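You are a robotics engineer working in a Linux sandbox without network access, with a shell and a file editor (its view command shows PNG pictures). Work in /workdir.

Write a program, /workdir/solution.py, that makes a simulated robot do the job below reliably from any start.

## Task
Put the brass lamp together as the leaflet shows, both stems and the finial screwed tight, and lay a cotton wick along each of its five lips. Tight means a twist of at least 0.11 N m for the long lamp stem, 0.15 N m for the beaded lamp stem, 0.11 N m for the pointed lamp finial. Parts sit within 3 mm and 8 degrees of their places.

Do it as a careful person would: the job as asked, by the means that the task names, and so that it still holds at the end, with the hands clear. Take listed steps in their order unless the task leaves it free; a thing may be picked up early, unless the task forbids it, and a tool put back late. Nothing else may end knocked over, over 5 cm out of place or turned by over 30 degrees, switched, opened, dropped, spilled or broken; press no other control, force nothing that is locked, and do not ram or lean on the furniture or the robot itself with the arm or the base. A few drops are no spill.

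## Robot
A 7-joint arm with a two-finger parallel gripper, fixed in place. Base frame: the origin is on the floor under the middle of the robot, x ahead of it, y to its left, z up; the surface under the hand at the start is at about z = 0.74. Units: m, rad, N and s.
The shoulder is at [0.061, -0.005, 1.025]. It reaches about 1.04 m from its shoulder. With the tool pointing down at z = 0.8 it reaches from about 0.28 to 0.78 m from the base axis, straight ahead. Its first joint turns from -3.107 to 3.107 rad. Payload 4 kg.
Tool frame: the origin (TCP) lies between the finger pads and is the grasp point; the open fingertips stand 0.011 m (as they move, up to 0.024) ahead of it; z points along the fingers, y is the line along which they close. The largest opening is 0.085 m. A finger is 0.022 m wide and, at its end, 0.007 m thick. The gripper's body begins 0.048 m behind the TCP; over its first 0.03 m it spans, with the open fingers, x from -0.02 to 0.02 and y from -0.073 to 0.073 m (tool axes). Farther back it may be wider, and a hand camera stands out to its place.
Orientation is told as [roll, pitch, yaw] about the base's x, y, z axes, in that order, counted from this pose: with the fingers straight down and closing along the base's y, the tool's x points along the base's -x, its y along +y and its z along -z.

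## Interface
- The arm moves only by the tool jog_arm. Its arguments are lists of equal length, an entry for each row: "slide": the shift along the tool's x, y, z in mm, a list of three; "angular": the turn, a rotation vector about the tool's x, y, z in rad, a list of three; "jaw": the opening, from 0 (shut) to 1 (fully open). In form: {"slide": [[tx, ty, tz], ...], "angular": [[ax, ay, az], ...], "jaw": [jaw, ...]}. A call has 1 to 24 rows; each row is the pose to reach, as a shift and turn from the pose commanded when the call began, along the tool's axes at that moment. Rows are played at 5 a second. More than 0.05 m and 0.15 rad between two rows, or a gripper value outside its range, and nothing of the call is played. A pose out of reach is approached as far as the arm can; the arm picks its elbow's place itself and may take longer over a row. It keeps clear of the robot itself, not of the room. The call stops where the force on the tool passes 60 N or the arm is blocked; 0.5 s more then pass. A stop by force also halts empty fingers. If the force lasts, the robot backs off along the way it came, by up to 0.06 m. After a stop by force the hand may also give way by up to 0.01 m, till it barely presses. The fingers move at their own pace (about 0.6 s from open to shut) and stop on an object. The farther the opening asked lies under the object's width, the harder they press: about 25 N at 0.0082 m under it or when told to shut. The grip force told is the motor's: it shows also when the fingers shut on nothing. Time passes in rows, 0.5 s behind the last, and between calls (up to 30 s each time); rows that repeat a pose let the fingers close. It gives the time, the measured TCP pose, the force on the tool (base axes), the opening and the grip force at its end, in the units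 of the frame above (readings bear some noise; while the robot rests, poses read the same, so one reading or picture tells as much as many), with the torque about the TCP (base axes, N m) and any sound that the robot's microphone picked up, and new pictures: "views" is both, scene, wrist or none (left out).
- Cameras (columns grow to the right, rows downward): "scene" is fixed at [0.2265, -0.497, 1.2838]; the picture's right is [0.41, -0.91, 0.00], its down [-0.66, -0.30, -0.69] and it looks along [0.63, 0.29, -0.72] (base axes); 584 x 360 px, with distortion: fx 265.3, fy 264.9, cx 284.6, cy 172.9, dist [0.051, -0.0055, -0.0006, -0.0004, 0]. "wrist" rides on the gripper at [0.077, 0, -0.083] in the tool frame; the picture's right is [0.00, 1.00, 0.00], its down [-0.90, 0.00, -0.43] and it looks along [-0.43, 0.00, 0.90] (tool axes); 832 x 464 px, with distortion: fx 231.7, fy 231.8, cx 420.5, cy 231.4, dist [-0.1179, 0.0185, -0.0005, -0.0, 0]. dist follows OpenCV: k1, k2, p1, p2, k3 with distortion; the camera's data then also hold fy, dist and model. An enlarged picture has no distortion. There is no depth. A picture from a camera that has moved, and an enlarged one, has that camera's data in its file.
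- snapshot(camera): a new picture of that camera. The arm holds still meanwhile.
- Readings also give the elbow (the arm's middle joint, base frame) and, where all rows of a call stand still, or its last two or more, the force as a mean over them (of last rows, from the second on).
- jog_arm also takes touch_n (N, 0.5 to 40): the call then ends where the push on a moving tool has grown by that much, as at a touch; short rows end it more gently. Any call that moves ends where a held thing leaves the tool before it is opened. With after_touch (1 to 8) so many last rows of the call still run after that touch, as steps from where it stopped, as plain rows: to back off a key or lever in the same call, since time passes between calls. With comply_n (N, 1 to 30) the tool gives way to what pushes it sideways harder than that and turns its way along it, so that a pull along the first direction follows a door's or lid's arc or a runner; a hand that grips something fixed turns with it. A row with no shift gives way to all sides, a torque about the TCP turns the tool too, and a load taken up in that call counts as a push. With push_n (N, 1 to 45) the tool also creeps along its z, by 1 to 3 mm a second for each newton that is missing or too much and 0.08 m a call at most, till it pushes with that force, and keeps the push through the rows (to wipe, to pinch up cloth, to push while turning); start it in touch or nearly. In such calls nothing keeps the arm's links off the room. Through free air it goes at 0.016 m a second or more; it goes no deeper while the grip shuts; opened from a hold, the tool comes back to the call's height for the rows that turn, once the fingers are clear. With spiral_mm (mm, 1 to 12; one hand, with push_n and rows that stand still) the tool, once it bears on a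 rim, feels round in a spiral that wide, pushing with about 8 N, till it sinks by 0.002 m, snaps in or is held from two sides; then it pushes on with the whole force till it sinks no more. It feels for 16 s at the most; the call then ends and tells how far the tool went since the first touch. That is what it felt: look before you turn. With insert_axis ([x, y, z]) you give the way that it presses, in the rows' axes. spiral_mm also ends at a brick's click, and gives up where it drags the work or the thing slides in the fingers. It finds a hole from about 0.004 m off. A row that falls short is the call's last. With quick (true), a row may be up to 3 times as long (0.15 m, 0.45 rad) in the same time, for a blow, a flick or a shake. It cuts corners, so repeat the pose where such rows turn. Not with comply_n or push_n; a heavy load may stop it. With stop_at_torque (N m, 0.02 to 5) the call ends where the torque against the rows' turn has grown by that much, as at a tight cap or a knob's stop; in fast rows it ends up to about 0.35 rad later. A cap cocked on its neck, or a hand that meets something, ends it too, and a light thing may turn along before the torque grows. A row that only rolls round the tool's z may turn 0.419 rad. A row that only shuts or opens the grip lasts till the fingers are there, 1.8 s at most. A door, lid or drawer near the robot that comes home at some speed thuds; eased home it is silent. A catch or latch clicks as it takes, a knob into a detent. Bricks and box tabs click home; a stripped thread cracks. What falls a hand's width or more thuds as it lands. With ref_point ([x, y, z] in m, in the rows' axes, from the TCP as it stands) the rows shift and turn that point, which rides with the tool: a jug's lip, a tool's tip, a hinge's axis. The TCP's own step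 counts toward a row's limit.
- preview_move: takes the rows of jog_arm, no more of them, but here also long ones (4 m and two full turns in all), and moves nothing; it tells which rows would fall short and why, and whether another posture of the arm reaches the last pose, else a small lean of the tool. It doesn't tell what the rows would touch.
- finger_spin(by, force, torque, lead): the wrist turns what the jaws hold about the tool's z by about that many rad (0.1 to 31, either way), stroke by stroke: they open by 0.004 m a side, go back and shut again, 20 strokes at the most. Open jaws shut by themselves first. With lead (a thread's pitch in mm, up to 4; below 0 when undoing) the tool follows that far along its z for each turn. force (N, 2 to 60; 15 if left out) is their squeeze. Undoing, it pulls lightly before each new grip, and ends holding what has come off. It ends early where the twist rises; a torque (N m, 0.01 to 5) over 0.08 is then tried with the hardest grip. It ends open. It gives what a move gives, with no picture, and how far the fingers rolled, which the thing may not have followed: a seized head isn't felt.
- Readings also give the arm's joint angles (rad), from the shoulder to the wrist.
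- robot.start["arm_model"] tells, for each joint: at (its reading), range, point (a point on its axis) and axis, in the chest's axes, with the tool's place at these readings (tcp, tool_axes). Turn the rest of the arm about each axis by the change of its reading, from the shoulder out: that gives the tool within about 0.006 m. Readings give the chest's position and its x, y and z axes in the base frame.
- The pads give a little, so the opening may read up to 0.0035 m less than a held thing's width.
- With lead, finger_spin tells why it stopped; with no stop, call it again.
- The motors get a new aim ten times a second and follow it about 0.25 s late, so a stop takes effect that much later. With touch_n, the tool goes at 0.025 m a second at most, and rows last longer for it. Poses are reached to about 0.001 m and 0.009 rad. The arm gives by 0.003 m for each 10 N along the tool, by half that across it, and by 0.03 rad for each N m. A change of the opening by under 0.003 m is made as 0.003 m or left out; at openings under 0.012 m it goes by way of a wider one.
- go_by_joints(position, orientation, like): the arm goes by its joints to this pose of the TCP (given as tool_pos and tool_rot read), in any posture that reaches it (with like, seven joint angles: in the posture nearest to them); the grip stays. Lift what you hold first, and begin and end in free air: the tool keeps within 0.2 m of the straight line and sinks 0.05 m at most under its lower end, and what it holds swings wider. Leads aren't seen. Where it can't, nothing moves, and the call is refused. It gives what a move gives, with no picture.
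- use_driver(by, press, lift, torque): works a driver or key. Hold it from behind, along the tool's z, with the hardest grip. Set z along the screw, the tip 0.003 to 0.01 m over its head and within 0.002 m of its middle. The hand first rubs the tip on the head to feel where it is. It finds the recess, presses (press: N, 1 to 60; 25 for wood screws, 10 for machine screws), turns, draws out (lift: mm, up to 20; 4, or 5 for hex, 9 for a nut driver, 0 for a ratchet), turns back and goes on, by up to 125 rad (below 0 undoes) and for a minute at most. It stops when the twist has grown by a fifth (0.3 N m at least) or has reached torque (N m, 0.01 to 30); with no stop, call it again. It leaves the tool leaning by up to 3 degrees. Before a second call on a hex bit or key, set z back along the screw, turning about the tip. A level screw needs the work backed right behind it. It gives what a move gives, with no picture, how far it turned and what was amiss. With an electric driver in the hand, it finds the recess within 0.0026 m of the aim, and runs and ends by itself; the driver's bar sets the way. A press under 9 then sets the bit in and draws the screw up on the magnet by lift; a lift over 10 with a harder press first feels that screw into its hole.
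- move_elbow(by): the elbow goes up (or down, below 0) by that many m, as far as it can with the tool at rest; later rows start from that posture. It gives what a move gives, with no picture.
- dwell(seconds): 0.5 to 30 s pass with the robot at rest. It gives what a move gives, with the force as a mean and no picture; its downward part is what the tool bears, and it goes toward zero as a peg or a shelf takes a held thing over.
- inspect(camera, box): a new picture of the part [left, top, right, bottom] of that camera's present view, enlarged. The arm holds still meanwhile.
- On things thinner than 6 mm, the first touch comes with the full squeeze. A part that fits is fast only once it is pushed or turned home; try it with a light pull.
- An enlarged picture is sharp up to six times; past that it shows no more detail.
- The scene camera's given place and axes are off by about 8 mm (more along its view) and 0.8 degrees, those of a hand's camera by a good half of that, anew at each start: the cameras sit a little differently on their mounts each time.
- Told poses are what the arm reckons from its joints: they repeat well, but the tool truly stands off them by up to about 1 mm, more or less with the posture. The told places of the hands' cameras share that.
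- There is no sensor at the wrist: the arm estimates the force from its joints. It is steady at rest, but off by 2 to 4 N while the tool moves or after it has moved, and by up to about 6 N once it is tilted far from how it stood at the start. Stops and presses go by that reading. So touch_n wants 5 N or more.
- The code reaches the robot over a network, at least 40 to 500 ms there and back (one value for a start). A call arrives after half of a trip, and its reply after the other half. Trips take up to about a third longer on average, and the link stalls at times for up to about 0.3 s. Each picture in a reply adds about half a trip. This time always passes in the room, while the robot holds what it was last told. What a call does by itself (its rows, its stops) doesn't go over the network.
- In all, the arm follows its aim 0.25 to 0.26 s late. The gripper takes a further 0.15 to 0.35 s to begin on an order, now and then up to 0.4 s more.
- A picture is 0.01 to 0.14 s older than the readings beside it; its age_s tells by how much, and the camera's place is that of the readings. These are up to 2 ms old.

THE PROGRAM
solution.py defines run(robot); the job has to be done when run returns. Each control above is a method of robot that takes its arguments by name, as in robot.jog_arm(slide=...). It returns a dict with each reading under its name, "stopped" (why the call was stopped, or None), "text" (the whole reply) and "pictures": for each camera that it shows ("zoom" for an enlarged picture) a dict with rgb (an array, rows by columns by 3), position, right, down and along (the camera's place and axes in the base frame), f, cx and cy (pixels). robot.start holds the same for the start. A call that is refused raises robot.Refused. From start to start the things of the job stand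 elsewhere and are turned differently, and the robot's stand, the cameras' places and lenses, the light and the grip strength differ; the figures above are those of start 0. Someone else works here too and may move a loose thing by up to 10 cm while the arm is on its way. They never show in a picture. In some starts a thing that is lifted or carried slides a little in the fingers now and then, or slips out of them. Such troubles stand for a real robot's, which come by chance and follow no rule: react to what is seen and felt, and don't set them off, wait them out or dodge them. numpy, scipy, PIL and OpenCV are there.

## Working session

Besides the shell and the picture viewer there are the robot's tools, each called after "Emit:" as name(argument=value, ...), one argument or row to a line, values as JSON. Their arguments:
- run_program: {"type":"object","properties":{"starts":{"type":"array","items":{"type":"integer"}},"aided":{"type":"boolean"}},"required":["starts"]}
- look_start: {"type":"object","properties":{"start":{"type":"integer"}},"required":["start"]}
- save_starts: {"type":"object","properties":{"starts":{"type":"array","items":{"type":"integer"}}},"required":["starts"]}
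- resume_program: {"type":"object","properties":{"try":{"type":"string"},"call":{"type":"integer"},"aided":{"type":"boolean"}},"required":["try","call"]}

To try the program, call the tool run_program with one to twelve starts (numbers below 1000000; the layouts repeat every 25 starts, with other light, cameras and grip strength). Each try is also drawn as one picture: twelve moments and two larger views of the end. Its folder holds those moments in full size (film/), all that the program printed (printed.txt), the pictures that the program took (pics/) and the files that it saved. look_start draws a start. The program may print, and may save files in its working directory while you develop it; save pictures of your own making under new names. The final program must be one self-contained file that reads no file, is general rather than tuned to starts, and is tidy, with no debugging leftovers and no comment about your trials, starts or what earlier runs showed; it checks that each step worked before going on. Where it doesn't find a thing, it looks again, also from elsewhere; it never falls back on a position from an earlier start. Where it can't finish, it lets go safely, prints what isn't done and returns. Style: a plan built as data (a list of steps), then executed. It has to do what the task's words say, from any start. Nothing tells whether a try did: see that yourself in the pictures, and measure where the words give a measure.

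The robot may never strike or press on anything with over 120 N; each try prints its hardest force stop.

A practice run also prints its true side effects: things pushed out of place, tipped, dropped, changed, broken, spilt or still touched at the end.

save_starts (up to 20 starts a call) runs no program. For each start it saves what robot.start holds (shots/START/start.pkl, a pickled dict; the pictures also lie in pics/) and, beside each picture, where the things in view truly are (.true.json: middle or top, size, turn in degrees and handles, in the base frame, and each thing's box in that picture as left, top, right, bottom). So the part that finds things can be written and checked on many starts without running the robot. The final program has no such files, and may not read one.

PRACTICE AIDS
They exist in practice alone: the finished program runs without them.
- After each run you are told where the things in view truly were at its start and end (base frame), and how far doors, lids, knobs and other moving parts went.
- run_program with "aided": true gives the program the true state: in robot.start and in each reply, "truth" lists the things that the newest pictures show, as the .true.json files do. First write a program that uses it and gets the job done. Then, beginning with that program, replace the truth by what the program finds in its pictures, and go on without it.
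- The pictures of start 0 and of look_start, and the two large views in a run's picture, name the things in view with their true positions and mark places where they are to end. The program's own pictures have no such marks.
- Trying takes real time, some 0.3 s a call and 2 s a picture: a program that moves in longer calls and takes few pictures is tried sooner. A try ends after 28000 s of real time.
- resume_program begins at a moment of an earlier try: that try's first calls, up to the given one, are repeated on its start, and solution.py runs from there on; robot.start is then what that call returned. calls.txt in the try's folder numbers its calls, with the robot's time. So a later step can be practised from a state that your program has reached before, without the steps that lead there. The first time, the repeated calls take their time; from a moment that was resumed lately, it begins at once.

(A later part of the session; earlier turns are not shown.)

```bash
cd /workdir; sed -n 420,700p dev/p3_job.py
```

```text
        self.check_hold()
        arm.settle(hand_for(yaw, stud + 5 * MM), self.hold.p)
        arm.feel_to(hand_for(yaw, part.seat + part.thread), beyond=5 * MM, pace=1.5 * MM)
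        self.check_hold()
        off = (arm.hand @ self.hold).p - self.places['lamp'].p - (part.seat + part.thread) * UP
        if abs(off[2]) > 2.5 * MM or np.linalg.norm(flat(off)) > 1.8 * MM:
            raise Trouble(f'the {name} does not go onto the stud')
        self.let_go(12 * MM)

    def on_stud(self, name):
        """Looks at the lamp aslant; gives the part's pose on it, over its seat, or None if it is not there."""
        arm, part, lamp = self.arm, PARTS[name], self.place_of('lamp')
        seat = lamp.p + part.seat * UP
        expected = self.places.pop(name, Pose(seat))
        level = self.table + max(self.shapes['lamp'].height, part.seat + part.shape.height) + 40 * MM
        hands = [hand_pose(flat(lamp.p) + level * UP - 40 * MM * heading(yaw), yaw) for yaw in YAWS]
        self.travel(arm.drawn_in(min(hands, key=self.judge(FULL_OPENING))), FULL_OPENING)
        view = self.sight_lamp((part.shape, expected))
        seat = self.places['lamp'].p + part.seat * UP
        swings = sorted(np.arange(-0.6, 0.62, 0.08), key=abs) if part.shape.period else [0]
        found = best_of(fit([view], part.shape, upright(seat + rise * UP, expected.yaw + swing),
                            [0.4 * MM, 0.4 * MM, 5 * MM, 0.01, 0.01, 0.1])
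                        for swing in swings for rise in (0, 3.5 * MM, 7 * MM))
        return found.pose.shifted(-seat) if found.quality > FAIR else None

    def tighten(self, name, gap, twist_needed):
        """Spins the part down the gap to its seat, until it takes well over the twist that is needed."""
        arm, part = self.arm, PARTS[name]
        pose = self.places[name] = Pose(self.places['lamp'].p + UP * (part.seat + gap))
        opening, rise = part.width + 13 * MM, UP * (part.shape.height - part.tips + 10 * MM)
        hand = min((grip(part, pose, yaw, 0) for yaw in YAWS), key=self.judge(opening, name, 'lamp'))
        self.travel(arm.drawn_in(hand.shifted(rise)), opening)
        self.reach_round(name, hand, rise)
        spare, tight = -2 * np.pi * gap / THREAD_PITCH, False
        while not tight and spare < 30:
            torque = twist_needed + (0.16 if spare < 8 else 0.08)
            reply = arm.note(self.robot.finger_spin(by=24, force=15, torque=torque, lead=THREAD_PITCH / MM))
            arm.aim, arm.opening = arm.hand, arm.width
            spare += max(reply['fingers rolled'], 2)
            tight = 'rose to the torque' in (reply['stopped'] or '')
        arm.go(arm.drawn_in(arm.hand.shifted(rise)), pace=0.012)
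        if not tight:
            raise Trouble(f'the {name} does not come tight')

    def fit_part(self, name, twist_needed=0.0):
        """Puts the part on the lamp, unless it is on the stud already, and screws it tight if it has a thread."""
        part = PARTS[name]
        sits = None if self.held or self.away(name) else self.on_stud(name)
        if sits is None:
            if not self.held:
                self.take(name)
            self.put_on(name)
            sits = self.on_stud(name)
        if sits is not None and part.thread:
            self.tighten(name, np.clip(sits.p[2], 0, part.thread), twist_needed)
            sits = self.on_stud(name)
        if sits is None or abs(sits.p[2]) > 2.2 * MM or sits.tilt > 0.08:
            raise Trouble(f'the {name} is not seen on its seat')
        member = self.shapes.pop(name), upright(part.seat * UP, sits.yaw - self.places['lamp'].yaw)
        self.shapes['lamp'] = Stack(self.shapes['lamp'].members + [member])

    def away(self, name):
        """Whether the thing is known to be somewhere else than on the lamp."""
        return name in self.places and np.linalg.norm(flat(self.places[name].p - self.place_of('lamp').p)) > 20 * MM

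    # ---- wicks

    def wicks(self):
        """The names of the wicks that are not yet laid."""
        return [name for name, shape in self.shapes.items() if shape is WICK and name not in self.laid.values()]

    def wick_grip(self, name, end, pitch, roll):
        """The hand that pinches the wick, its camera toward that end; a fingertip corner dips between the rails."""
        pose = self.places[name]
        along, middle = pose.axis * end, pose.apply(WICK.middle)
        across = unit(np.cross(along, UP))
        on_rails = abs(middle[2] - self.table - RACK_HEIGHT) < 3 * MM and abs(along[2]) < 0.1
        corner = [7.5 * MM, 0, 2.5 * MM + on_rails * min(17 * pitch, 3) * MM]
        frame = Pose(middle, np.c_[along, across, np.cross(along, across)] @ turn([roll, 0, 0]))
        return frame @ Pose(corner, turn([0, -pitch, 0])) @ Pose([-11 * MM, 0, -finger_reach(5 * MM)])

    def lip(self, number):
        """The frame of a lip's wick: its middle, with x outward along it. Lip 0 points away from the robot."""
        bowl = self.place_of('lamp') @ next(pose for shape, pose in self.shapes['lamp'].members if shape is BOWL)
        farthest = self.arm.bearing(bowl.p) + wrap(bowl.yaw - self.arm.bearing(bowl.p), BOWL.period)
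        return upright(bowl.p, farthest + BOWL.period * number) @ Pose(LIP_MIDDLE, turn([0, -LIP_SLOPE, 0]))

    def over_lip(self, number, hold):
        """The hand that holds the wick in line with the lip, its fingertips just clear of the bowl's rim."""
        lip, along = self.lip(number), hold.axis * np.sign(hold.axis[0])
        R = lip.R @ np.diag([1, -1, -1]) @ turn_onto(along, np.array([1.0, 0, 0]))
        hand = Pose(lip.apply([1.2 * MM, 0, 0]) - R @ hold.apply(WICK.middle), R)
        tip = hand.apply([11 * MM, 0, finger_reach(5 * MM)])
        return hand.shifted(UP * (self.table + PARTS['bowl'].seat + 19 * MM - tip[2]))

    def ease_down(self, hand, point=(0, 0, 0)):
        """Comes down the last few millimetres to the pose, and stops short where the fingertips touch."""
        arm = self.arm
        arm.settle(hand.shifted(7 * MM * UP), point)
        if arm.feel(-7 * MM * UP, 6, pace=1.5 * MM):
            arm.move(arm.hand.shifted(0.5 * MM * UP))

    def take_wick(self, number):
        """Takes a loose wick, with the grip that best suits the lip it is meant for."""
        arm, opening = self.arm, 16 * MM
        if not any(name in self.places for name in self.wicks()):
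            self.survey(*self.wicks(), enough=any)
        loose = [name for name in self.wicks() if name in self.places]
        judge, lamp = self.judge(opening, *loose), cKDTree(self.obstacles(*loose))
        middles, radii = hand_spheres(opening)

        def cost(choice):
            name, _, pitch, roll = choice
            hand = self.wick_grip(*choice)
            laying = self.over_lip(number, hand.inverse() @ self.places[name]).shifted(20 * MM * UP)
            return (judge(hand) + arm.strain(laying) + abs(pitch - LIP_SLOPE) + 4 * abs(roll)
                    - 10 * np.linalg.norm(flat(self.places[name].p)))

        def clear(hand):
            spheres = hand.apply(middles) + np.arange(4)[:, None, None] * 20 * MM * UP
            return np.min(lamp.query(spheres)[0] - radii) > -1.5 * MM

        choices = itertools.product(loose, (1, -1), np.arange(0.1, 0.56, 0.07), np.arange(-4, 5) * 0.04)
        choices = [choice for choice in choices if clear(self.wick_grip(*choice))]
        if not choices:
            self.places = {name: pose for name, pose in self.places.items() if name not in loose}
            self.stations.rotate(-1)
            raise Trouble('the fingers cannot get at the wick')
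        name, end, pitch, roll = min(choices, key=cost)
        outward = self.places[name].axis * end

        def hand():
            return self.wick_grip(name, np.sign(self.places[name].axis @ outward), pitch, roll)

        self.measure(name, hand, 28 * MM * UP, opening)
        if not (clear(hand()) and arm.feel_to(hand().shifted(7 * MM * UP), pace=5 * MM)):
            raise Trouble('something is in the way to the wick')
        self.ease_down(hand())
        self.close_on(name, 5.5 * MM, 2.5 * MM)
        centred = turn_onto(self.hold.axis, unit(self.hold.axis * [1, 0, 1])) @ self.hold.R
        self.hold = Pose(self.hold.apply(WICK.middle) * [1, 0, 1] - centred @ WICK.middle, centred)

    def check_wick_hold(self):
        """Measures, against the bowl, how far along the held wick sits in the fingers."""
        arm, pose = self.arm, self.arm.hand @ self.hold
        view = arm.zoom(box_round(WICK, pose, 10 * MM))
        starts = (pose.shifted(slide * pose.axis) for slide in (0, 5 * MM, -5 * MM))
        spread = [4 * MM, 0.5 * MM, 0.3 * MM, 0, 0.02, 0.02]
        found = best_of((fit([view], WICK, start, spread, 3 * MM, axes=arm.hand.R) for start in starts), FAIR)
        if found.quality > FAIR:
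            self.hold = self.hold.shifted(self.hold.axis * ((found.pose.p - pose.p) @ pose.axis))

    def put_in_lip(self, number):
        """Brings the held wick in from the side, clear of the finial, and lets it go just over the lip."""
        arm, hand, name = self.arm, self.over_lip(number, self.hold), self.held
        outward = unit(flat(self.lip(number).R[:, 0]))
        aside = min((side * 50 * MM * np.cross(UP, outward) for side in (1, -1)),
                    key=lambda shift: arm.stretch(hand.shifted(shift)))
        self.travel(arm.drawn_in(hand.shifted(aside + 85 * MM * UP)))
        self.sight_lamp()
        hand = self.over_lip(number, self.hold)
        near = hand.shifted(6 * MM * outward + 18 * MM * UP)
        arm.go(arm.drawn_in(near.shifted(aside + 10 * MM * UP)), near, hand.shifted(7 * MM * UP), pace=0.02)
        self.sight_lamp(lips_show=False)
        self.check_wick_hold()
        self.ease_down(self.over_lip(number, self.hold), self.hold.apply(WICK.middle))
        self.let_go(6.5 * MM)
        del self.places[name]
        arm.go(near, opening=0.06)

    def in_lip(self, number):
        """Looks at the lip; gives the pose of the wick that lies along it, in the lip's frame, or None."""
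        arm, lip = self.arm, self.lip(number)
        self.travel(arm.drawn_in(hand_pose(lip.p + 115 * MM * UP, lip.yaw + np.pi)), 0.06)
        self.sight_lamp()
        lip = self.lip(number)
        pose = lip @ Pose([-WICK.height / 2, 0, 0], turn([0, np.pi / 2, 0]))
        view = arm.zoom(box_round(WICK, pose, 15 * MM))
        starts = (overlap(view, WICK, nudged(pose, np.r_[0, 0, 0, swing * UP], WICK.middle), 10 * MM)[1]
                  for swing in (0, 0.12, -0.12))
        spread = [4 * MM, 4 * MM, 0.5 * MM, 0, 0.02, 0.1]
        found = best_of(fit([view], WICK, start, spread, axes=lip.R) for start in starts)
        return lip.inverse() @ found.pose if believed(view, WICK, found) else None

    def push_end(self, number, opening, start, goal):
        """Moves the fingertips' inner edge from start to goal (level frame at the lip), just over the lip's tip."""
        arm, lip = self.arm, self.lip(number)
        outward = np.cross(heading(arm.bearing(lip.p)), UP)

        def hand(place, lean):
            edge = hand_pose(upright(lip.p, lip.yaw).apply([*place, LIP_TIP[2]]), lip.yaw + np.pi, lean * outward)
            return edge @ Pose([11 * MM, 0, -finger_reach(opening)])

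        lean = min(np.arange(20) * 0.02, key=lambda lean: lean + arm.strain(hand(start, lean).shifted(30 * MM * UP)))
        start, goal = hand(start, lean), hand(goal, lean)
        arm.go(start.shifted(30 * MM * UP), pace=0.02)
        arm.go(start.shifted(10 * MM * UP), opening=opening, pace=0.01)
        self.ease_down(start)
        arm.feel(flat(goal.p - arm.hand.p), 6, pace=1 * MM)
        back = start.p - goal.p
        arm.go(arm.hand.shifted(0.3 * back), arm.hand.shifted(0.5 * back + 20 * MM * UP), pace=0.005)

    def nudge_wick(self, number, lies):
        """Pushes the wick's outer end inward or to the lip's middle, whichever helps more; tells whether it did."""
        x, y, z = lies.apply(WICK.height * UP)
        flush = WICK.height / 2 + 0.3 * MM
        pushed_in = lies.shifted([min(flush - x, 0), 0, 0])
        centred = Pose(lies.p - [0.8 * MM, 0, 0], turn_onto(lies.axis, unit([x, 0, z] - lies.p)) @ lies.R)
        if min(amiss(pushed_in), amiss(centred)) > amiss(lies) - 0.1:
            return False
        self.nudges.append(number)
        if amiss(pushed_in) < amiss(centred):
            self.push_end(number, 0, (x + 3 * MM, y), (flush, y))
        else:
            x = max(x - 6 * MM, LIP_TIP[0])
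            self.push_end(number, 12 * MM, (x, y), (x, -3.5 * MM * np.sign(y)))
        return True

    def lay_wick(self, number):
        """Lays a wick along the lip, unless one lies there already; gives its pose in the lip's frame."""
        self.places.pop(self.laid.pop(number, None), None)
        lies = None if all(name in self.places for name in self.wicks()) else self.in_lip(number)
        if lies is None:
            self.take_wick(number)
            self.put_in_lip(number)
            lies = self.in_lip(number)
        while lies and amiss(lies) > 0.75 and self.nudges.count(number) < 4 and self.nudge_wick(number, lies):
            lies = self.in_lip(number)
        if lies is None:
            raise Trouble('the wick is not seen in the lip')
        self.laid[number] = next(name for name in self.wicks() if name not in self.places)
        self.places[self.laid[number]] = self.lip(number) @ lies
        return lies

    def look_over(self):
        """Sees once more that every wick lies in its place, and takes the hand away."""
        off = sum(amiss(self.lay_wick(number)) > 1 for number in range(5))
        self.travel(hand_pose([0.4, self.places['lamp'].p[1], self.table + 0.36], np.pi))
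        if off:
            raise Trouble(f'{off} of the wicks lie off their places')


PLAN = [
    ('find the parts', Job.look_around, ()),
    ('calibrate the camera', Job.calibrate_camera, ()),
    ('screw the long stem onto the foot', Job.fit_part, ('long stem', 0.11)),
    ('slide the ring on', Job.fit_part, ('ring',)),
    ('screw the beaded stem on', Job.fit_part, ('beaded stem', 0.15)),
    ('slide the dish on', Job.fit_part, ('dish',)),
    ('slide the bowl on', Job.fit_part, ('bowl',)),
    ('screw the finial on', Job.fit_part, ('finial', 0.11)),
    *((f'lay a wick along lip {k + 1}', Job.lay_wick, (lip,)) for k, lip in enumerate((2, 3, 1, 4, 0))),
    ('see that every wick lies in its place', Job.look_over, ()),
]
ATTEMPTS = 10


def attempt(job, step, *arguments):
    """Runs the step; gives what went wrong, or None."""
    try:
        step(job, *arguments)
    except (Trouble, job.robot.Refused, LookupError, ValueError, cv2.error) as trouble:
        return trouble
    return None


def run(robot):
    """Works through the plan, and backs off to try again where a step fails."""
    job = Job(robot)
    for k, (text, step, arguments) in enumerate(PLAN):
        for left in reversed(range(ATTEMPTS)):
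            trouble = attempt(job, step, *arguments)
            if trouble is None:
                break
            print(f'{text}: {trouble}')
            for _ in range(3):
                if attempt(job, Job.recover, left % 2 == 1) is None:
                    break
        else:
            print('Not done: ' + '; '.join(text for text, _, _ in PLAN[k:]))
            return
```

Emit:
run_program(
  starts=[64,47,43,44,45,48,49,62,63,65],
)

```text
start 64: the program ran to its end; ended at 1331 s after 509 calls; force stops 0; side effects: none; picture: runs/055_start64/film.png
truly, at the start (base frame, m): lamp foot middle [0.687, -0.099, 0.765], turned -166.0 degrees; lamp ring middle [0.577, 0.186, 0.752], turned 92.0 degrees; round drip dish middle [0.541, -0.313, 0.757], turned 71.0 degrees; star oil bowl middle [0.734, -0.271, 0.761], turned -167.0 degrees; cotton wick middle [0.563, -0.403, 0.76], turned -90.0 degrees; cotton wick middle [0.609, -0.403, 0.76], turned -90.0 degrees; cotton wick middle [0.655, -0.403, 0.76], turned -90.0 degrees; cotton wick middle [0.701, -0.403, 0.76], turned -90.0 degrees; cotton wick middle [0.747, -0.403, 0.76], turned -90.0 degrees; long lamp stem middle [0.701, 0.081, 0.79], turned 92.0 degrees; beaded lamp stem middle [0.697, 0.191, 0.798], turned 92.0 degrees; pointed lamp finial middle [0.581, 0.077, 0.777], turned 92.0 degrees; blue napkin middle [0.642, 0.369, 0.754], its own corners [[0.664, 0.4, 0.741], [0.718, 0.348, 0.742], [0.69, 0.317, 0.749], [0.55, 0.452, 0.741]], 33% lying open; lamp stem tray middle [0.639, 0.134, 0.746], turned -88.0 degrees
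truly, at the end (base frame, m): lamp foot middle [0.687, -0.099, 0.765], turned -168.0 degrees; lamp ring middle [0.687, -0.098, 0.858], turned 31.0 degrees; round drip dish middle [0.688, -0.099, 0.931], turned 7.0 degrees; star oil bowl middle [0.689, -0.104, 0.953], turned -170.0 degrees; cotton wick middle [0.694, -0.138, 0.952], turned -79.0 degrees; cotton wick middle [0.652, -0.116, 0.953], turned 30.0 degrees; cotton wick middle [0.727, -0.105, 0.952], turned 173.0 degrees; cotton wick middle [0.659, -0.072, 0.952], turned -43.0 degrees; long lamp stem middle [0.687, -0.099, 0.828], turned 71.0 degrees; beaded lamp stem middle [0.687, -0.099, 0.92], turned 44.0 degrees; pointed lamp finial middle [0.687, -0.099, 0.999], turned 158.0 degrees
slide the dish on: stopped in row 10: the held thing left the tool; the commanded pose is now the measured one
slide the bowl on: stopped in row 4: the held thing left the tool; the commanded pose is now the measured one
screw the finial on: stopped in row 4: the held thing left the tool; the commanded pose is now the measured one

start 47: the program ran to its end; ended at 1175 s after 409 calls; force stops 0; side effects: none; picture: runs/055_start47/film.png
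truly, at the start (base frame, m): lamp foot middle [0.687, 0.043, 0.765], turned 102.0 degrees; lamp ring middle [0.577, 0.343, 0.752], turned 91.0 degrees; round drip dish middle [0.591, -0.152, 0.757], turned 101.0 degrees; star oil bowl middle [0.715, -0.125, 0.761], turned -90.0 degrees; cotton wick middle [0.563, -0.253, 0.76], turned -90.0 degrees; cotton wick middle [0.609, -0.253, 0.76], turned -90.0 degrees; cotton wick middle [0.655, -0.253, 0.76], turned -90.0 degrees; cotton wick middle [0.701, -0.253, 0.76], turned -90.0 degrees; long lamp stem middle [0.698, 0.235, 0.79], turned 91.0 degrees; beaded lamp stem middle [0.697, 0.345, 0.798], turned 91.0 degrees; pointed lamp finial middle [0.578, 0.233, 0.777], turned 91.0 degrees; wick board middle [0.655, -0.175, 0.749], turned -90.0 degrees; lamp stem tray middle [0.638, 0.289, 0.746], turned -89.0 degrees
truly, at the end (base frame, m): lamp foot middle [0.687, 0.043, 0.765], turned 102.0 degrees; lamp ring middle [0.687, 0.044, 0.858], turned 50.0 degrees; round drip dish middle [0.687, 0.044, 0.931], turned 126.0 degrees; star oil bowl middle [0.687, 0.048, 0.953], turned -8.0 degrees; cotton wick middle [0.726, 0.051, 0.952], turned 9.0 degrees; cotton wick middle [0.705, 0.007, 0.952], turned -63.0 degrees; cotton wick middle [0.66, 0.016, 0.952], turned 45.0 degrees; cotton wick middle [0.691, 0.082, 0.952], turned 81.0 degrees; long lamp stem middle [0.687, 0.043, 0.828], turned 72.0 degrees; beaded lamp stem middle [0.687, 0.043, 0.92], turned 56.0 degrees; pointed lamp finial middle [0.687, 0.043, 0.999], turned -143.0 degrees

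start 43: the program ran to its end; ended at 1018 s after 386 calls; force stops 0; side effects: none; picture: runs/055_start43/film.png
truly, at the start (base frame, m): lamp foot middle [0.653, 0.102, 0.765], turned 22.0 degrees; lamp ring middle [0.575, 0.384, 0.752], turned 84.0 degrees; round drip dish middle [0.53, -0.075, 0.757], turned 90.0 degrees; star oil bowl middle [0.665, -0.075, 0.761], turned -90.0 degrees; cotton wick middle [0.513, -0.203, 0.76], turned -90.0 degrees; cotton wick middle [0.559, -0.203, 0.76], turned -90.0 degrees; cotton wick middle [0.605, -0.203, 0.76], turned -90.0 degrees; cotton wick middle [0.651, -0.203, 0.76], turned -90.0 degrees; cotton wick middle [0.697, -0.203, 0.76], turned -90.0 degrees; long lamp stem middle [0.683, 0.262, 0.79], turned 84.0 degrees; beaded lamp stem middle [0.695, 0.371, 0.798], turned 84.0 degrees; pointed lamp finial middle [0.564, 0.275, 0.777], turned 84.0 degrees; lamp stem tray middle [0.629, 0.323, 0.746], turned -96.0 degrees; wick board middle [0.605, -0.125, 0.749], turned -90.0 degrees
truly, at the end (base frame, m): lamp foot middle [0.653, 0.102, 0.765], turned 22.0 degrees; lamp ring middle [0.653, 0.103, 0.858], turned 54.0 degrees; round drip dish middle [0.653, 0.103, 0.931], turned 110.0 degrees; star oil bowl middle [0.654, 0.107, 0.953], turned -9.0 degrees; cotton wick middle [0.672, 0.068, 0.952], turned -64.0 degrees; cotton wick middle [0.626, 0.076, 0.952], turned 45.0 degrees; cotton wick middle [0.617, 0.119, 0.952], turned 154.0 degrees; cotton wick middle [0.693, 0.11, 0.952], turned 9.0 degrees; long lamp stem middle [0.653, 0.102, 0.828], turned 165.0 degrees; beaded lamp stem middle [0.653, 0.102, 0.92], turned 20.0 degrees; pointed lamp finial middle [0.653, 0.102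, 0.999], turned -144.0 degrees

start 44: the program ran to its end; ended at 1130 s after 402 calls; force stops 0; side effects: none; picture: runs/055_start44/film.png
truly, at the start (base frame, m): lamp foot middle [0.639, 0.056, 0.765], turned 175.0 degrees; lamp ring middle [0.539, 0.327, 0.752], turned 94.0 degrees; round drip dish middle [0.481, -0.167, 0.757], turned 13.0 degrees; star oil bowl middle [0.656, -0.129, 0.761], turned -84.0 degrees; cotton wick middle [0.518, -0.272, 0.76], turned -84.0 degrees; long lamp stem middle [0.666, 0.224, 0.79], turned 94.0 degrees; beaded lamp stem middle [0.659, 0.334, 0.798], turned 94.0 degrees; pointed lamp finial middle [0.546, 0.217, 0.777], turned 94.0 degrees; wick board middle [0.602, -0.185, 0.749], turned -84.0 degrees
truly, at the end (base frame, m): lamp foot middle [0.639, 0.056, 0.765], turned 175.0 degrees; lamp ring middle [0.639, 0.057, 0.858], turned 54.0 degrees; round drip dish middle [0.64, 0.057, 0.931], turned 41.0 degrees; star oil bowl middle [0.64, 0.061, 0.953], turned -13.0 degrees; cotton wick middle [0.656, 0.02, 0.952], turned -66.0 degrees; cotton wick middle [0.647, 0.096, 0.952], turned 77.0 degrees; cotton wick middle [0.609, 0.032, 0.952], turned 40.0 degrees; cotton wick middle [0.605, 0.077, 0.952], turned 150.0 degrees; cotton wick middle [0.679, 0.061, 0.952], turned 5.0 degrees; long lamp stem middle [0.639, 0.056, 0.828], turned 164.0 degrees; beaded lamp stem middle [0.639, 0.056, 0.92], turned 43.0 degrees; pointed lamp finial middle [0.639, 0.056, 0.999], turned -137.0 degrees

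start 45: the program ran to its end; ended at 1120 s after 429 calls; force stops 0; side effects: none; picture: runs/055_start45/film.png
truly, at the start (base frame, m): lamp foot middle [0.575, -0.001, 0.765], turned -82.0 degrees; lamp ring middle [0.532, 0.282, 0.752], turned 91.0 degrees; round drip dish middle [0.53, -0.175, 0.757], turned 90.0 degrees; star oil bowl middle [0.69, -0.189, 0.761], turned 12.0 degrees; cotton wick middle [0.513, -0.303, 0.76], turned -90.0 degrees; cotton wick middle [0.559, -0.303, 0.76], turned -90.0 degrees; cotton wick middle [0.605, -0.303, 0.76], turned -90.0 degrees; cotton wick middle [0.651, -0.303, 0.76], turned -90.0 degrees; cotton wick middle [0.697, -0.303, 0.76], turned -90.0 degrees; long lamp stem middle [0.653, 0.173, 0.79], turned 91.0 degrees; beaded lamp stem middle [0.652, 0.283, 0.798], turned 91.0 degrees; pointed lamp finial middle [0.533, 0.172, 0.777], turned 91.0 degrees; wick board middle [0.605, -0.225, 0.749], turned -90.0 degrees
truly, at the end (base frame, m): lamp foot middle [0.576, -0.001, 0.765], turned -82.0 degrees; lamp ring middle [0.576, -0.001, 0.858], turned 42.0 degrees; round drip dish middle [0.576, -0.001, 0.931], turned 2.0 degrees; star oil bowl middle [0.571, 0.002, 0.953], turned 54.0 degrees; cotton wick middle [0.616, 0.0, 0.952], turned -1.0 degrees; cotton wick middle [0.588, -0.039, 0.952], turned -71.0 degrees; cotton wick middle [0.589, 0.037, 0.952], turned 72.0 degrees; cotton wick middle [0.544, -0.025, 0.952], turned 36.0 degrees; cotton wick middle [0.545, 0.024, 0.952], turned -37.0 degrees; long lamp stem middle [0.576, -0.001, 0.828], turned 75.0 degrees; beaded lamp stem middle [0.576, -0.001, 0.92], turned 46.0 degrees; pointed lamp finial middle [0.576, -0.001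, 0.999], turned -131.0 degrees
slide the dish on: the dish has slid in the fingers

start 48: the program ran to its end; ended at 1127 s after 382 calls; force stops 0; side effects: none; picture: runs/055_start48/film.png
truly, at the start (base frame, m): lamp foot middle [0.63, -0.05, 0.765], turned 16.0 degrees; lamp ring middle [0.569, 0.251, 0.752], turned 91.0 degrees; round drip dish middle [0.557, -0.273, 0.757], turned -93.0 degrees; star oil bowl middle [0.68, -0.263, 0.761], turned -12.0 degrees; cotton wick middle [0.603, -0.377, 0.76], turned -91.0 degrees; long lamp stem middle [0.691, 0.143, 0.79], turned 91.0 degrees; beaded lamp stem middle [0.689, 0.253, 0.798], turned 91.0 degrees; pointed lamp finial middle [0.571, 0.141, 0.777], turned 91.0 degrees
truly, at the end (base frame, m): lamp foot middle [0.629, -0.05, 0.765], turned 13.0 degrees; lamp ring middle [0.63, -0.051, 0.858], turned 42.0 degrees; round drip dish middle [0.629, -0.051, 0.931], turned -73.0 degrees; star oil bowl middle [0.626, -0.047, 0.953], turned 43.0 degrees; cotton wick middle [0.669, -0.057, 0.952], turned -12.0 degrees; cotton wick middle [0.634, -0.09, 0.952], turned -83.0 degrees; cotton wick middle [0.649, -0.016, 0.952], turned 61.0 degrees; cotton wick middle [0.593, -0.066, 0.952], turned 25.0 degrees; cotton wick middle [0.602, -0.022, 0.952], turned -46.0 degrees; long lamp stem middle [0.629, -0.05, 0.828], turned 150.0 degrees; beaded lamp stem middle [0.629, -0.05, 0.92], turned 13.0 degrees; pointed lamp finial middle [0.629, -0.05, 0.999], turned -144.0 degrees

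start 49: the program ran to its end; ended at 1115 s after 462 calls; force stops 0; side effects: none; picture: runs/055_start49/film.png
truly, at the start (base frame, m): lamp foot middle [0.556, 0.054, 0.765], turned -13.0 degrees; lamp ring middle [0.561, 0.346, 0.752], turned 84.0 degrees; round drip dish middle [0.467, -0.146, 0.755], turned 77.0 degrees; star oil bowl middle [0.632, -0.125, 0.761], turned 33.0 degrees; cotton wick middle [0.513, -0.253, 0.76], turned -90.0 degrees; cotton wick middle [0.559, -0.253, 0.76], turned -90.0 degrees; cotton wick middle [0.605, -0.253, 0.76], turned -90.0 degrees; cotton wick middle [0.651, -0.253, 0.76], turned -90.0 degrees; cotton wick middle [0.697, -0.253, 0.76], turned -90.0 degrees; long lamp stem middle [0.67, 0.225, 0.79], turned 84.0 degrees; beaded lamp stem middle [0.68, 0.335, 0.798], turned 84.0 degrees; pointed lamp finial middle [0.55, 0.237, 0.777], turned 84.0 degrees; wick board middle [0.605, -0.175, 0.749], turned -90.0 degrees; lamp leaflet middle [0.87, 0.05, 0.873], turned -90.0 degrees
truly, at the end (base frame, m): lamp foot middle [0.557, 0.054, 0.765], turned -13.0 degrees; lamp ring middle [0.557, 0.054, 0.858], turned 55.0 degrees; round drip dish middle [0.557, 0.054, 0.931], turned 78.0 degrees; star oil bowl middle [0.553, 0.056, 0.953], turned 61.0 degrees; cotton wick middle [0.596, 0.059, 0.952], turned -173.0 degrees; cotton wick middle [0.564, 0.092, 0.952], turned 79.0 degrees; cotton wick middle [0.529, 0.027, 0.952], turned -137.0 degrees; cotton wick middle [0.522, 0.072, 0.952], turned 151.0 degrees; cotton wick middle [0.573, 0.018, 0.952], turned -65.0 degrees; long lamp stem middle [0.557, 0.054, 0.828], turned -46.0 degrees; beaded lamp stem middle [0.557, 0.054, 0.92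], turned -91.0 degrees; pointed lamp finial middle [0.557, 0.054, 0.999], turned -133.0 degrees
lay a wick along lip 5: stopped in row 7: the held thing left the tool; the commanded pose is now the measured one

start 62: the program ran to its end; ended at 1030 s after 402 calls; force stops 0; side effects: none; picture: runs/055_start62/film.png
truly, at the start (base frame, m): lamp foot middle [0.594, 0.005, 0.765], turned -92.0 degrees; lamp ring middle [0.523, 0.273, 0.752], turned 92.0 degrees; round drip dish middle [0.469, -0.195, 0.755], turned 3.0 degrees; star oil bowl middle [0.665, -0.175, 0.761], turned -90.0 degrees; cotton wick middle [0.513, -0.303, 0.76], turned -90.0 degrees; cotton wick middle [0.559, -0.303, 0.76], turned -90.0 degrees; cotton wick middle [0.605, -0.303, 0.76], turned -90.0 degrees; cotton wick middle [0.651, -0.303, 0.76], turned -90.0 degrees; cotton wick middle [0.697, -0.303, 0.76], turned -90.0 degrees; long lamp stem middle [0.646, 0.166, 0.79], turned 92.0 degrees; beaded lamp stem middle [0.643, 0.276, 0.798], turned 92.0 degrees; pointed lamp finial middle [0.526, 0.163, 0.777], turned 92.0 degrees; lamp stem tray middle [0.585, 0.219, 0.746], turned -88.0 degrees; blue napkin middle [0.592, 0.469, 0.754], its own corners [[0.614, 0.5, 0.741], [0.667, 0.448, 0.742], [0.64, 0.417, 0.749], [0.5, 0.551, 0.741]], 33% lying open
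truly, at the end (base frame, m): lamp foot middle [0.594, 0.005, 0.765], turned -92.0 degrees; lamp ring middle [0.594, 0.005, 0.858], turned 41.0 degrees; round drip dish middle [0.594, 0.005, 0.931], turned 0.0 degrees; star oil bowl middle [0.596, 0.01, 0.953], turned -19.0 degrees; cotton wick middle [0.634, 0.005, 0.952], turned -1.0 degrees; cotton wick middle [0.606, -0.033, 0.952], turned -73.0 degrees; cotton wick middle [0.562, -0.018, 0.952], turned 35.0 degrees; cotton wick middle [0.562, 0.03, 0.952], turned 143.0 degrees; cotton wick middle [0.607, 0.044, 0.952], turned 71.0 degrees; long lamp stem middle [0.594, 0.005, 0.828], turned 82.0 degrees; beaded lamp stem middle [0.594, 0.005, 0.92], turned 51.0 degrees; pointed lamp finial middle [0.594, 0.005, 0.999], turned -137.0 degrees

start 63: the program ran to its end; ended at 1453 s after 548 calls; force stops 0; side effects: none; picture: runs/055_start63/film.png
truly, at the start (base frame, m): lamp foot middle [0.582, 0.157, 0.765], turned -81.0 degrees; lamp ring middle [0.553, 0.443, 0.752], turned 82.0 degrees; round drip dish middle [0.509, -0.028, 0.757], turned -57.0 degrees; star oil bowl middle [0.698, -0.04, 0.761], turned -95.0 degrees; cotton wick middle [0.513, -0.153, 0.76], turned -90.0 degrees; cotton wick middle [0.559, -0.153, 0.76], turned -90.0 degrees; cotton wick middle [0.605, -0.153, 0.76], turned -90.0 degrees; long lamp stem middle [0.656, 0.317, 0.79], turned 82.0 degrees; beaded lamp stem middle [0.672, 0.426, 0.798], turned 82.0 degrees; pointed lamp finial middle [0.537, 0.334, 0.777], turned 82.0 degrees; wick board middle [0.605, -0.075, 0.749], turned -90.0 degrees; lamp stem tray middle [0.605, 0.38, 0.746], turned -98.0 degrees
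truly, at the end (base frame, m): lamp foot middle [0.583, 0.157, 0.765], turned -81.0 degrees; lamp ring middle [0.583, 0.158, 0.858], turned -49.0 degrees; round drip dish middle [0.583, 0.157, 0.931], turned -51.0 degrees; star oil bowl middle [0.588, 0.158, 0.953], turned -77.0 degrees; cotton wick middle [0.622, 0.166, 0.952], turned 10.0 degrees; cotton wick middle [0.603, 0.123, 0.952], turned 122.0 degrees; cotton wick middle [0.585, 0.195, 0.952], turned 86.0 degrees; cotton wick middle [0.559, 0.128, 0.952], turned 48.0 degrees; cotton wick middle [0.549, 0.172, 0.952], turned 157.0 degrees; long lamp stem middle [0.583, 0.157, 0.828], turned 72.0 degrees; beaded lamp stem middle [0.583, 0.157, 0.92], turned -78.0 degrees; pointed lamp finial middle [0.583, 0.157, 0.999], turned -148.0 degrees
slide the ring on: the ring has moved
screw the beaded stem on: the beaded stem is not seen in the fingers
screw the finial on: the finial is not seen on its seat
see that every wick lies in its place: the lamp is not where it was
see that every wick lies in its place: the lamp is not where it was
see that every wick lies in its place: the lamp is not where it was
see that every wick lies in its place: the lamp is not where it was

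start 65: the program ran to its end; ended at 1132 s after 430 calls; force stops 0; side effects: none; picture: runs/055_start65/film.png
truly, at the start (base frame, m): lamp foot middle [0.655, 0.049, 0.765], turned -88.0 degrees; lamp ring middle [0.601, 0.333, 0.752], turned 85.0 degrees; round drip dish middle [0.515, -0.153, 0.755], turned 126.0 degrees; star oil bowl middle [0.715, -0.125, 0.761], turned -90.0 degrees; cotton wick middle [0.563, -0.253, 0.76], turned -90.0 degrees; cotton wick middle [0.609, -0.253, 0.76], turned -90.0 degrees; cotton wick middle [0.655, -0.253, 0.76], turned -90.0 degrees; cotton wick middle [0.701, -0.253, 0.76], turned -90.0 degrees; cotton wick middle [0.747, -0.253, 0.76], turned -90.0 degrees; long lamp stem middle [0.712, 0.214, 0.79], turned 85.0 degrees; beaded lamp stem middle [0.721, 0.323, 0.798], turned 85.0 degrees; pointed lamp finial middle [0.592, 0.224, 0.777], turned 85.0 degrees; lamp stem tray middle [0.657, 0.273, 0.746], turned -95.0 degrees
truly, at the end (base frame, m): lamp foot middle [0.655, 0.049, 0.765], turned -89.0 degrees; lamp ring middle [0.655, 0.05, 0.858], turned 54.0 degrees; round drip dish middle [0.655, 0.05, 0.931], turned -176.0 degrees; star oil bowl middle [0.657, 0.055, 0.953], turned -16.0 degrees; cotton wick middle [0.624, 0.024, 0.952], turned -142.0 degrees; cotton wick middle [0.621, 0.071, 0.952], turned -33.0 degrees; cotton wick middle [0.694, 0.053, 0.952], turned -177.0 degrees; cotton wick middle [0.668, 0.012, 0.952], turned -70.0 degrees; long lamp stem middle [0.655, 0.049, 0.828], turned 135.0 degrees; beaded lamp stem middle [0.655, 0.049, 0.92], turned 45.0 degrees; pointed lamp finial middle [0.655, 0.049, 0.999], turned -146.0 degrees
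lay a wick along lip 1: stopped in row 6: the held thing left the tool; the commanded pose is now the measured one
```

```bash
cd /workdir; for r in runs/055_start*; do echo $r; ls $r/pics | grep png | tail -12 | tr '\n' ' '; echo; done; cat dev/pm.py; ls runs/055_start63; tail -70 runs/055_start63/calls.txt | cut -c1-160
```

```text
runs/055_start43
407_zoom.png 408_zoom.png 410_zoom.png 411_zoom.png 413_zoom.png 414_zoom.png 416_zoom.png 417_zoom.png 422_zoom.png 423_zoom.png 425_zoom.png 426_zoom.png 
runs/055_start44
427_zoom.png 428_zoom.png 430_zoom.png 431_zoom.png 433_zoom.png 434_zoom.png 436_zoom.png 437_zoom.png 442_zoom.png 443_zoom.png 445_zoom.png 446_zoom.png 
runs/055_start45
453_zoom.png 454_zoom.png 456_zoom.png 457_zoom.png 459_zoom.png 460_zoom.png 462_zoom.png 463_zoom.png 467_zoom.png 468_zoom.png 471_zoom.png 472_zoom.png 
runs/055_start47
433_zoom.png 434_zoom.png 437_zoom.png 438_zoom.png 440_zoom.png 441_zoom.png 443_zoom.png 444_zoom.png 448_zoom.png 449_zoom.png 451_zoom.png 452_zoom.png 
runs/055_start48
406_zoom.png 407_zoom.png 409_zoom.png 410_zoom.png 412_zoom.png 413_zoom.png 415_zoom.png 416_zoom.png 420_zoom.png 421_zoom.png 424_zoom.png 425_zoom.png 
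runs/055_start49
486_zoom.png 487_zoom.png 489_zoom.png 490_zoom.png 493_zoom.png 494_zoom.png 496_zoom.png 497_zoom.png 501_zoom.png 502_zoom.png 504_zoom.png 505_zoom.png 
runs/055_start62
423_zoom.png 424_zoom.png 426_zoom.png 427_zoom.png 429_zoom.png 430_zoom.png 432_zoom.png 433_zoom.png 438_zoom.png 439_zoom.png 441_zoom.png 442_zoom.png 
runs/055_start63
577_zoom.png 578_zoom.png 580_zoom.png 581_zoom.png 583_zoom.png 584_zoom.png 586_zoom.png 587_zoom.png 592_zoom.png 593_zoom.png 595_zoom.png 596_zoom.png 
runs/055_start64
536_zoom.png 537_zoom.png 539_zoom.png 540_zoom.png 542_zoom.png 543_zoom.png 545_zoom.png 546_zoom.png 550_zoom.png 551_zoom.png 553_zoom.png 554_zoom.png 
runs/055_start65
456_zoom.png 457_zoom.png 459_zoom.png 460_zoom.png 462_zoom.png 463_zoom.png 465_zoom.png 466_zoom.png 470_zoom.png 471_zoom.png 473_zoom.png 474_zoom.png 
import sys,glob,cv2
sys.path.insert(0,'/workdir/dev'); import tools
run=sys.argv[1]; cols=int(sys.argv[2]); sc=float(sys.argv[3]); ks=sys.argv[4:]
ims=[cv2.imread(glob.glob(f'/workdir/runs/{run}/pics/{int(k):03d}_[zw]*.png')[0])[::-1,::-1,::-1] for k in ks]
ims=[cv2.resize(i,(832,464)) for i in ims]
tools.mont(ims,cols,sc=sc,labels=ks)
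calls.txt
film
film.png
pics
printed.txt
solution.py
479 1265.3 s jog_arm
480 1265.3 s inspect
481 1269.6 s inspect
482 1273.6 s jog_arm
483 1273.7 s inspect
484 1279.7 s jog_arm
485 1283.7 s jog_arm
486 1283.8 s snapshot
487 1283.9 s inspect
488 1284.1 s inspect
489 1288.9 s jog_arm
490 1289.0 s inspect
491 1293.7 s inspect
492 1297.7 s jog_arm
493 1297.8 s inspect
494 1302.7 s inspect
495 1306.7 s jog_arm
496 1306.8 s inspect
497 1311.3 s inspect
498 1316.2 s jog_arm
499 1321.0 s jog_arm
500 1322.5 s jog_arm
501 1322.6 s inspect
502 1327.2 s inspect
503 1331.3 s jog_arm
504 1331.3 s inspect
505 1337.5 s jog_arm
506 1341.5 s jog_arm
507 1341.5 s snapshot
508 1341.7 s inspect
509 1341.9 s inspect
510 1346.8 s jog_arm
511 1346.8 s inspect
512 1351.4 s inspect
513 1355.4 s jog_arm
514 1355.5 s inspect
515 1360.3 s inspect
516 1364.4 s jog_arm
517 1364.4 s inspect
518 1369.3 s inspect
519 1374.1 s jog_arm
520 1378.9 s jog_arm
521 1380.5 s jog_arm
522 1380.5 s inspect
523 1385.1 s inspect
524 1389.2 s jog_arm
525 1389.2 s inspect
526 1395.5 s jog_arm
527 1399.7 s jog_arm
528 1399.7 s snapshot
529 1399.9 s inspect
530 1400.1 s inspect
531 1404.9 s jog_arm
532 1405.2 s inspect
533 1409.6 s inspect
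534 1413.6 s jog_arm
535 1413.7 s inspect
536 1417.9 s inspect
537 1422.0 s jog_arm
538 1422.0 s inspect
539 1426.2 s inspect
540 1431.0 s jog_arm
541 1435.8 s jog_arm
542 1437.4 s jog_arm
543 1437.5 s inspect
544 1441.3 s inspect
545 1445.3 s jog_arm
546 1445.4 s inspect
547 1449.4 s inspect
548 1453.0 s jog_arm
```

View /workdir/runs/055_start63/film.png

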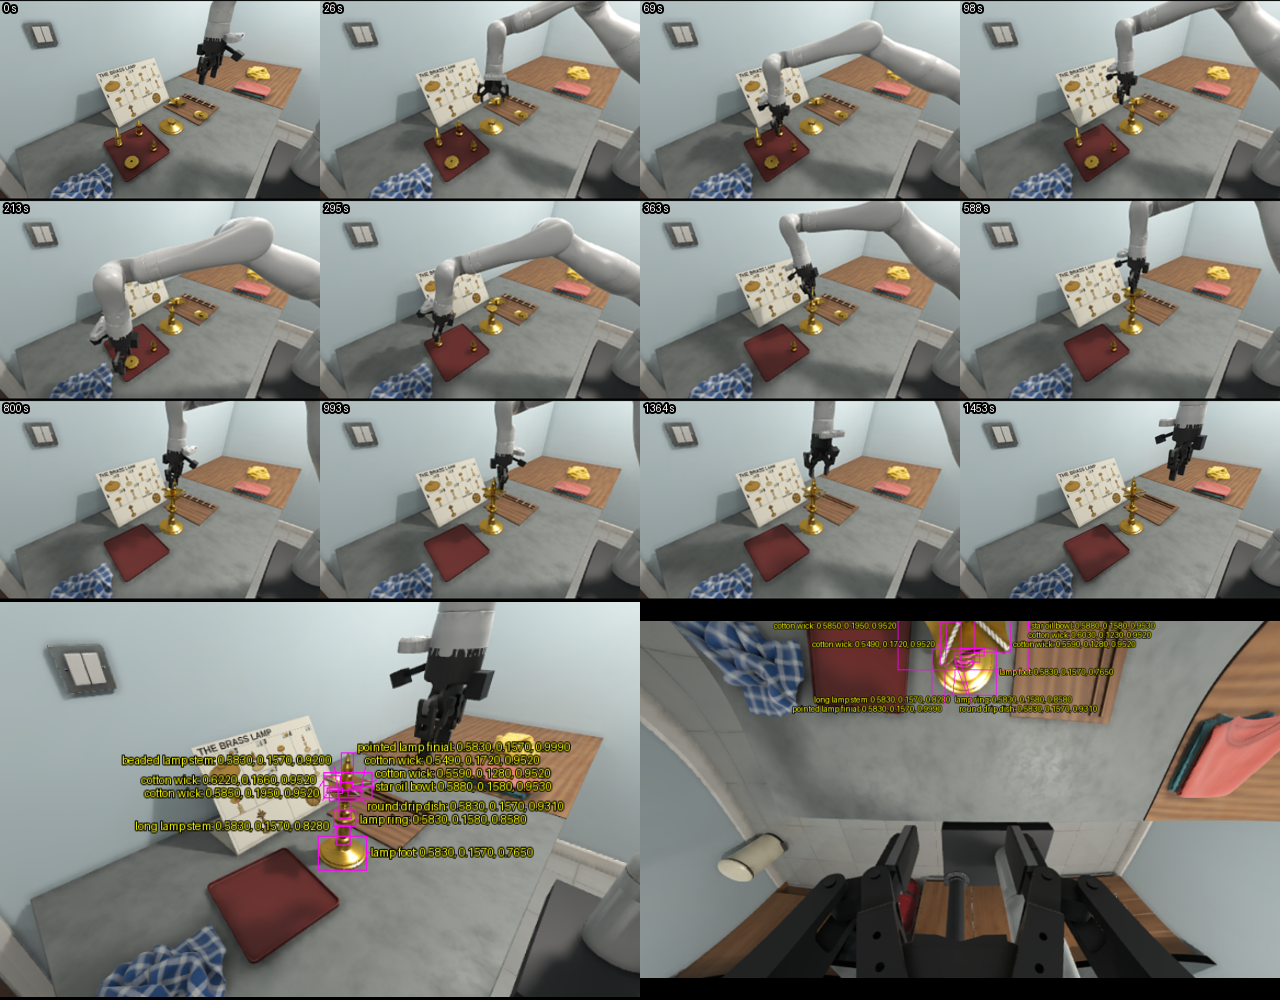

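```bash
cd /workdir; cat runs/055_start63/printed.txt; ls runs/055_start63/pics | grep png | tail -75 | tr '\n' ' '; python3 dev/pm.py 055_start63 4 0.5 577 578 580 581 583 584 586 587 592 593 595 596
```

```text
slide the ring on: the ring has moved
screw the beaded stem on: the beaded stem is not seen in the fingers
screw the finial on: the finial is not seen on its seat
see that every wick lies in its place: the lamp is not where it was
see that every wick lies in its place: the lamp is not where it was
see that every wick lies in its place: the lamp is not where it was
see that every wick lies in its place: the lamp is not where it was
444_zoom.png 445_zoom.png 448_zoom.png 450_zoom.png 462_zoom.png 464_zoom.png 465_zoom.png 472_zoom.png 473_zoom.png 475_zoom.png 476_zoom.png 478_zoom.png 479_zoom.png 482_zoom.png 483_zoom.png 487_zoom.png 488_zoom.png 490_zoom.png 493_wrist.png 494_zoom.png 495_zoom.png 497_wrist.png 498_zoom.png 499_zoom.png 501_wrist.png 502_zoom.png 503_zoom.png 505_zoom.png 506_zoom.png 515_zoom.png 516_zoom.png 518_zoom.png 519_zoom.png 521_zoom.png 522_zoom.png 526_zoom.png 527_zoom.png 529_zoom.png 532_wrist.png 533_zoom.png 534_zoom.png 536_zoom.png 537_zoom.png 540_zoom.png 541_zoom.png 543_zoom.png 544_zoom.png 548_zoom.png 549_zoom.png 551_zoom.png 554_wrist.png 555_zoom.png 556_zoom.png 558_zoom.png 559_zoom.png 561_zoom.png 562_zoom.png 565_zoom.png 566_zoom.png 570_zoom.png 571_zoom.png 573_zoom.png 576_wrist.png 577_zoom.png 578_zoom.png 580_zoom.png 581_zoom.png 583_zoom.png 584_zoom.png 586_zoom.png 587_zoom.png 592_zoom.png 593_zoom.png 595_zoom.png 596_zoom.png 
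```

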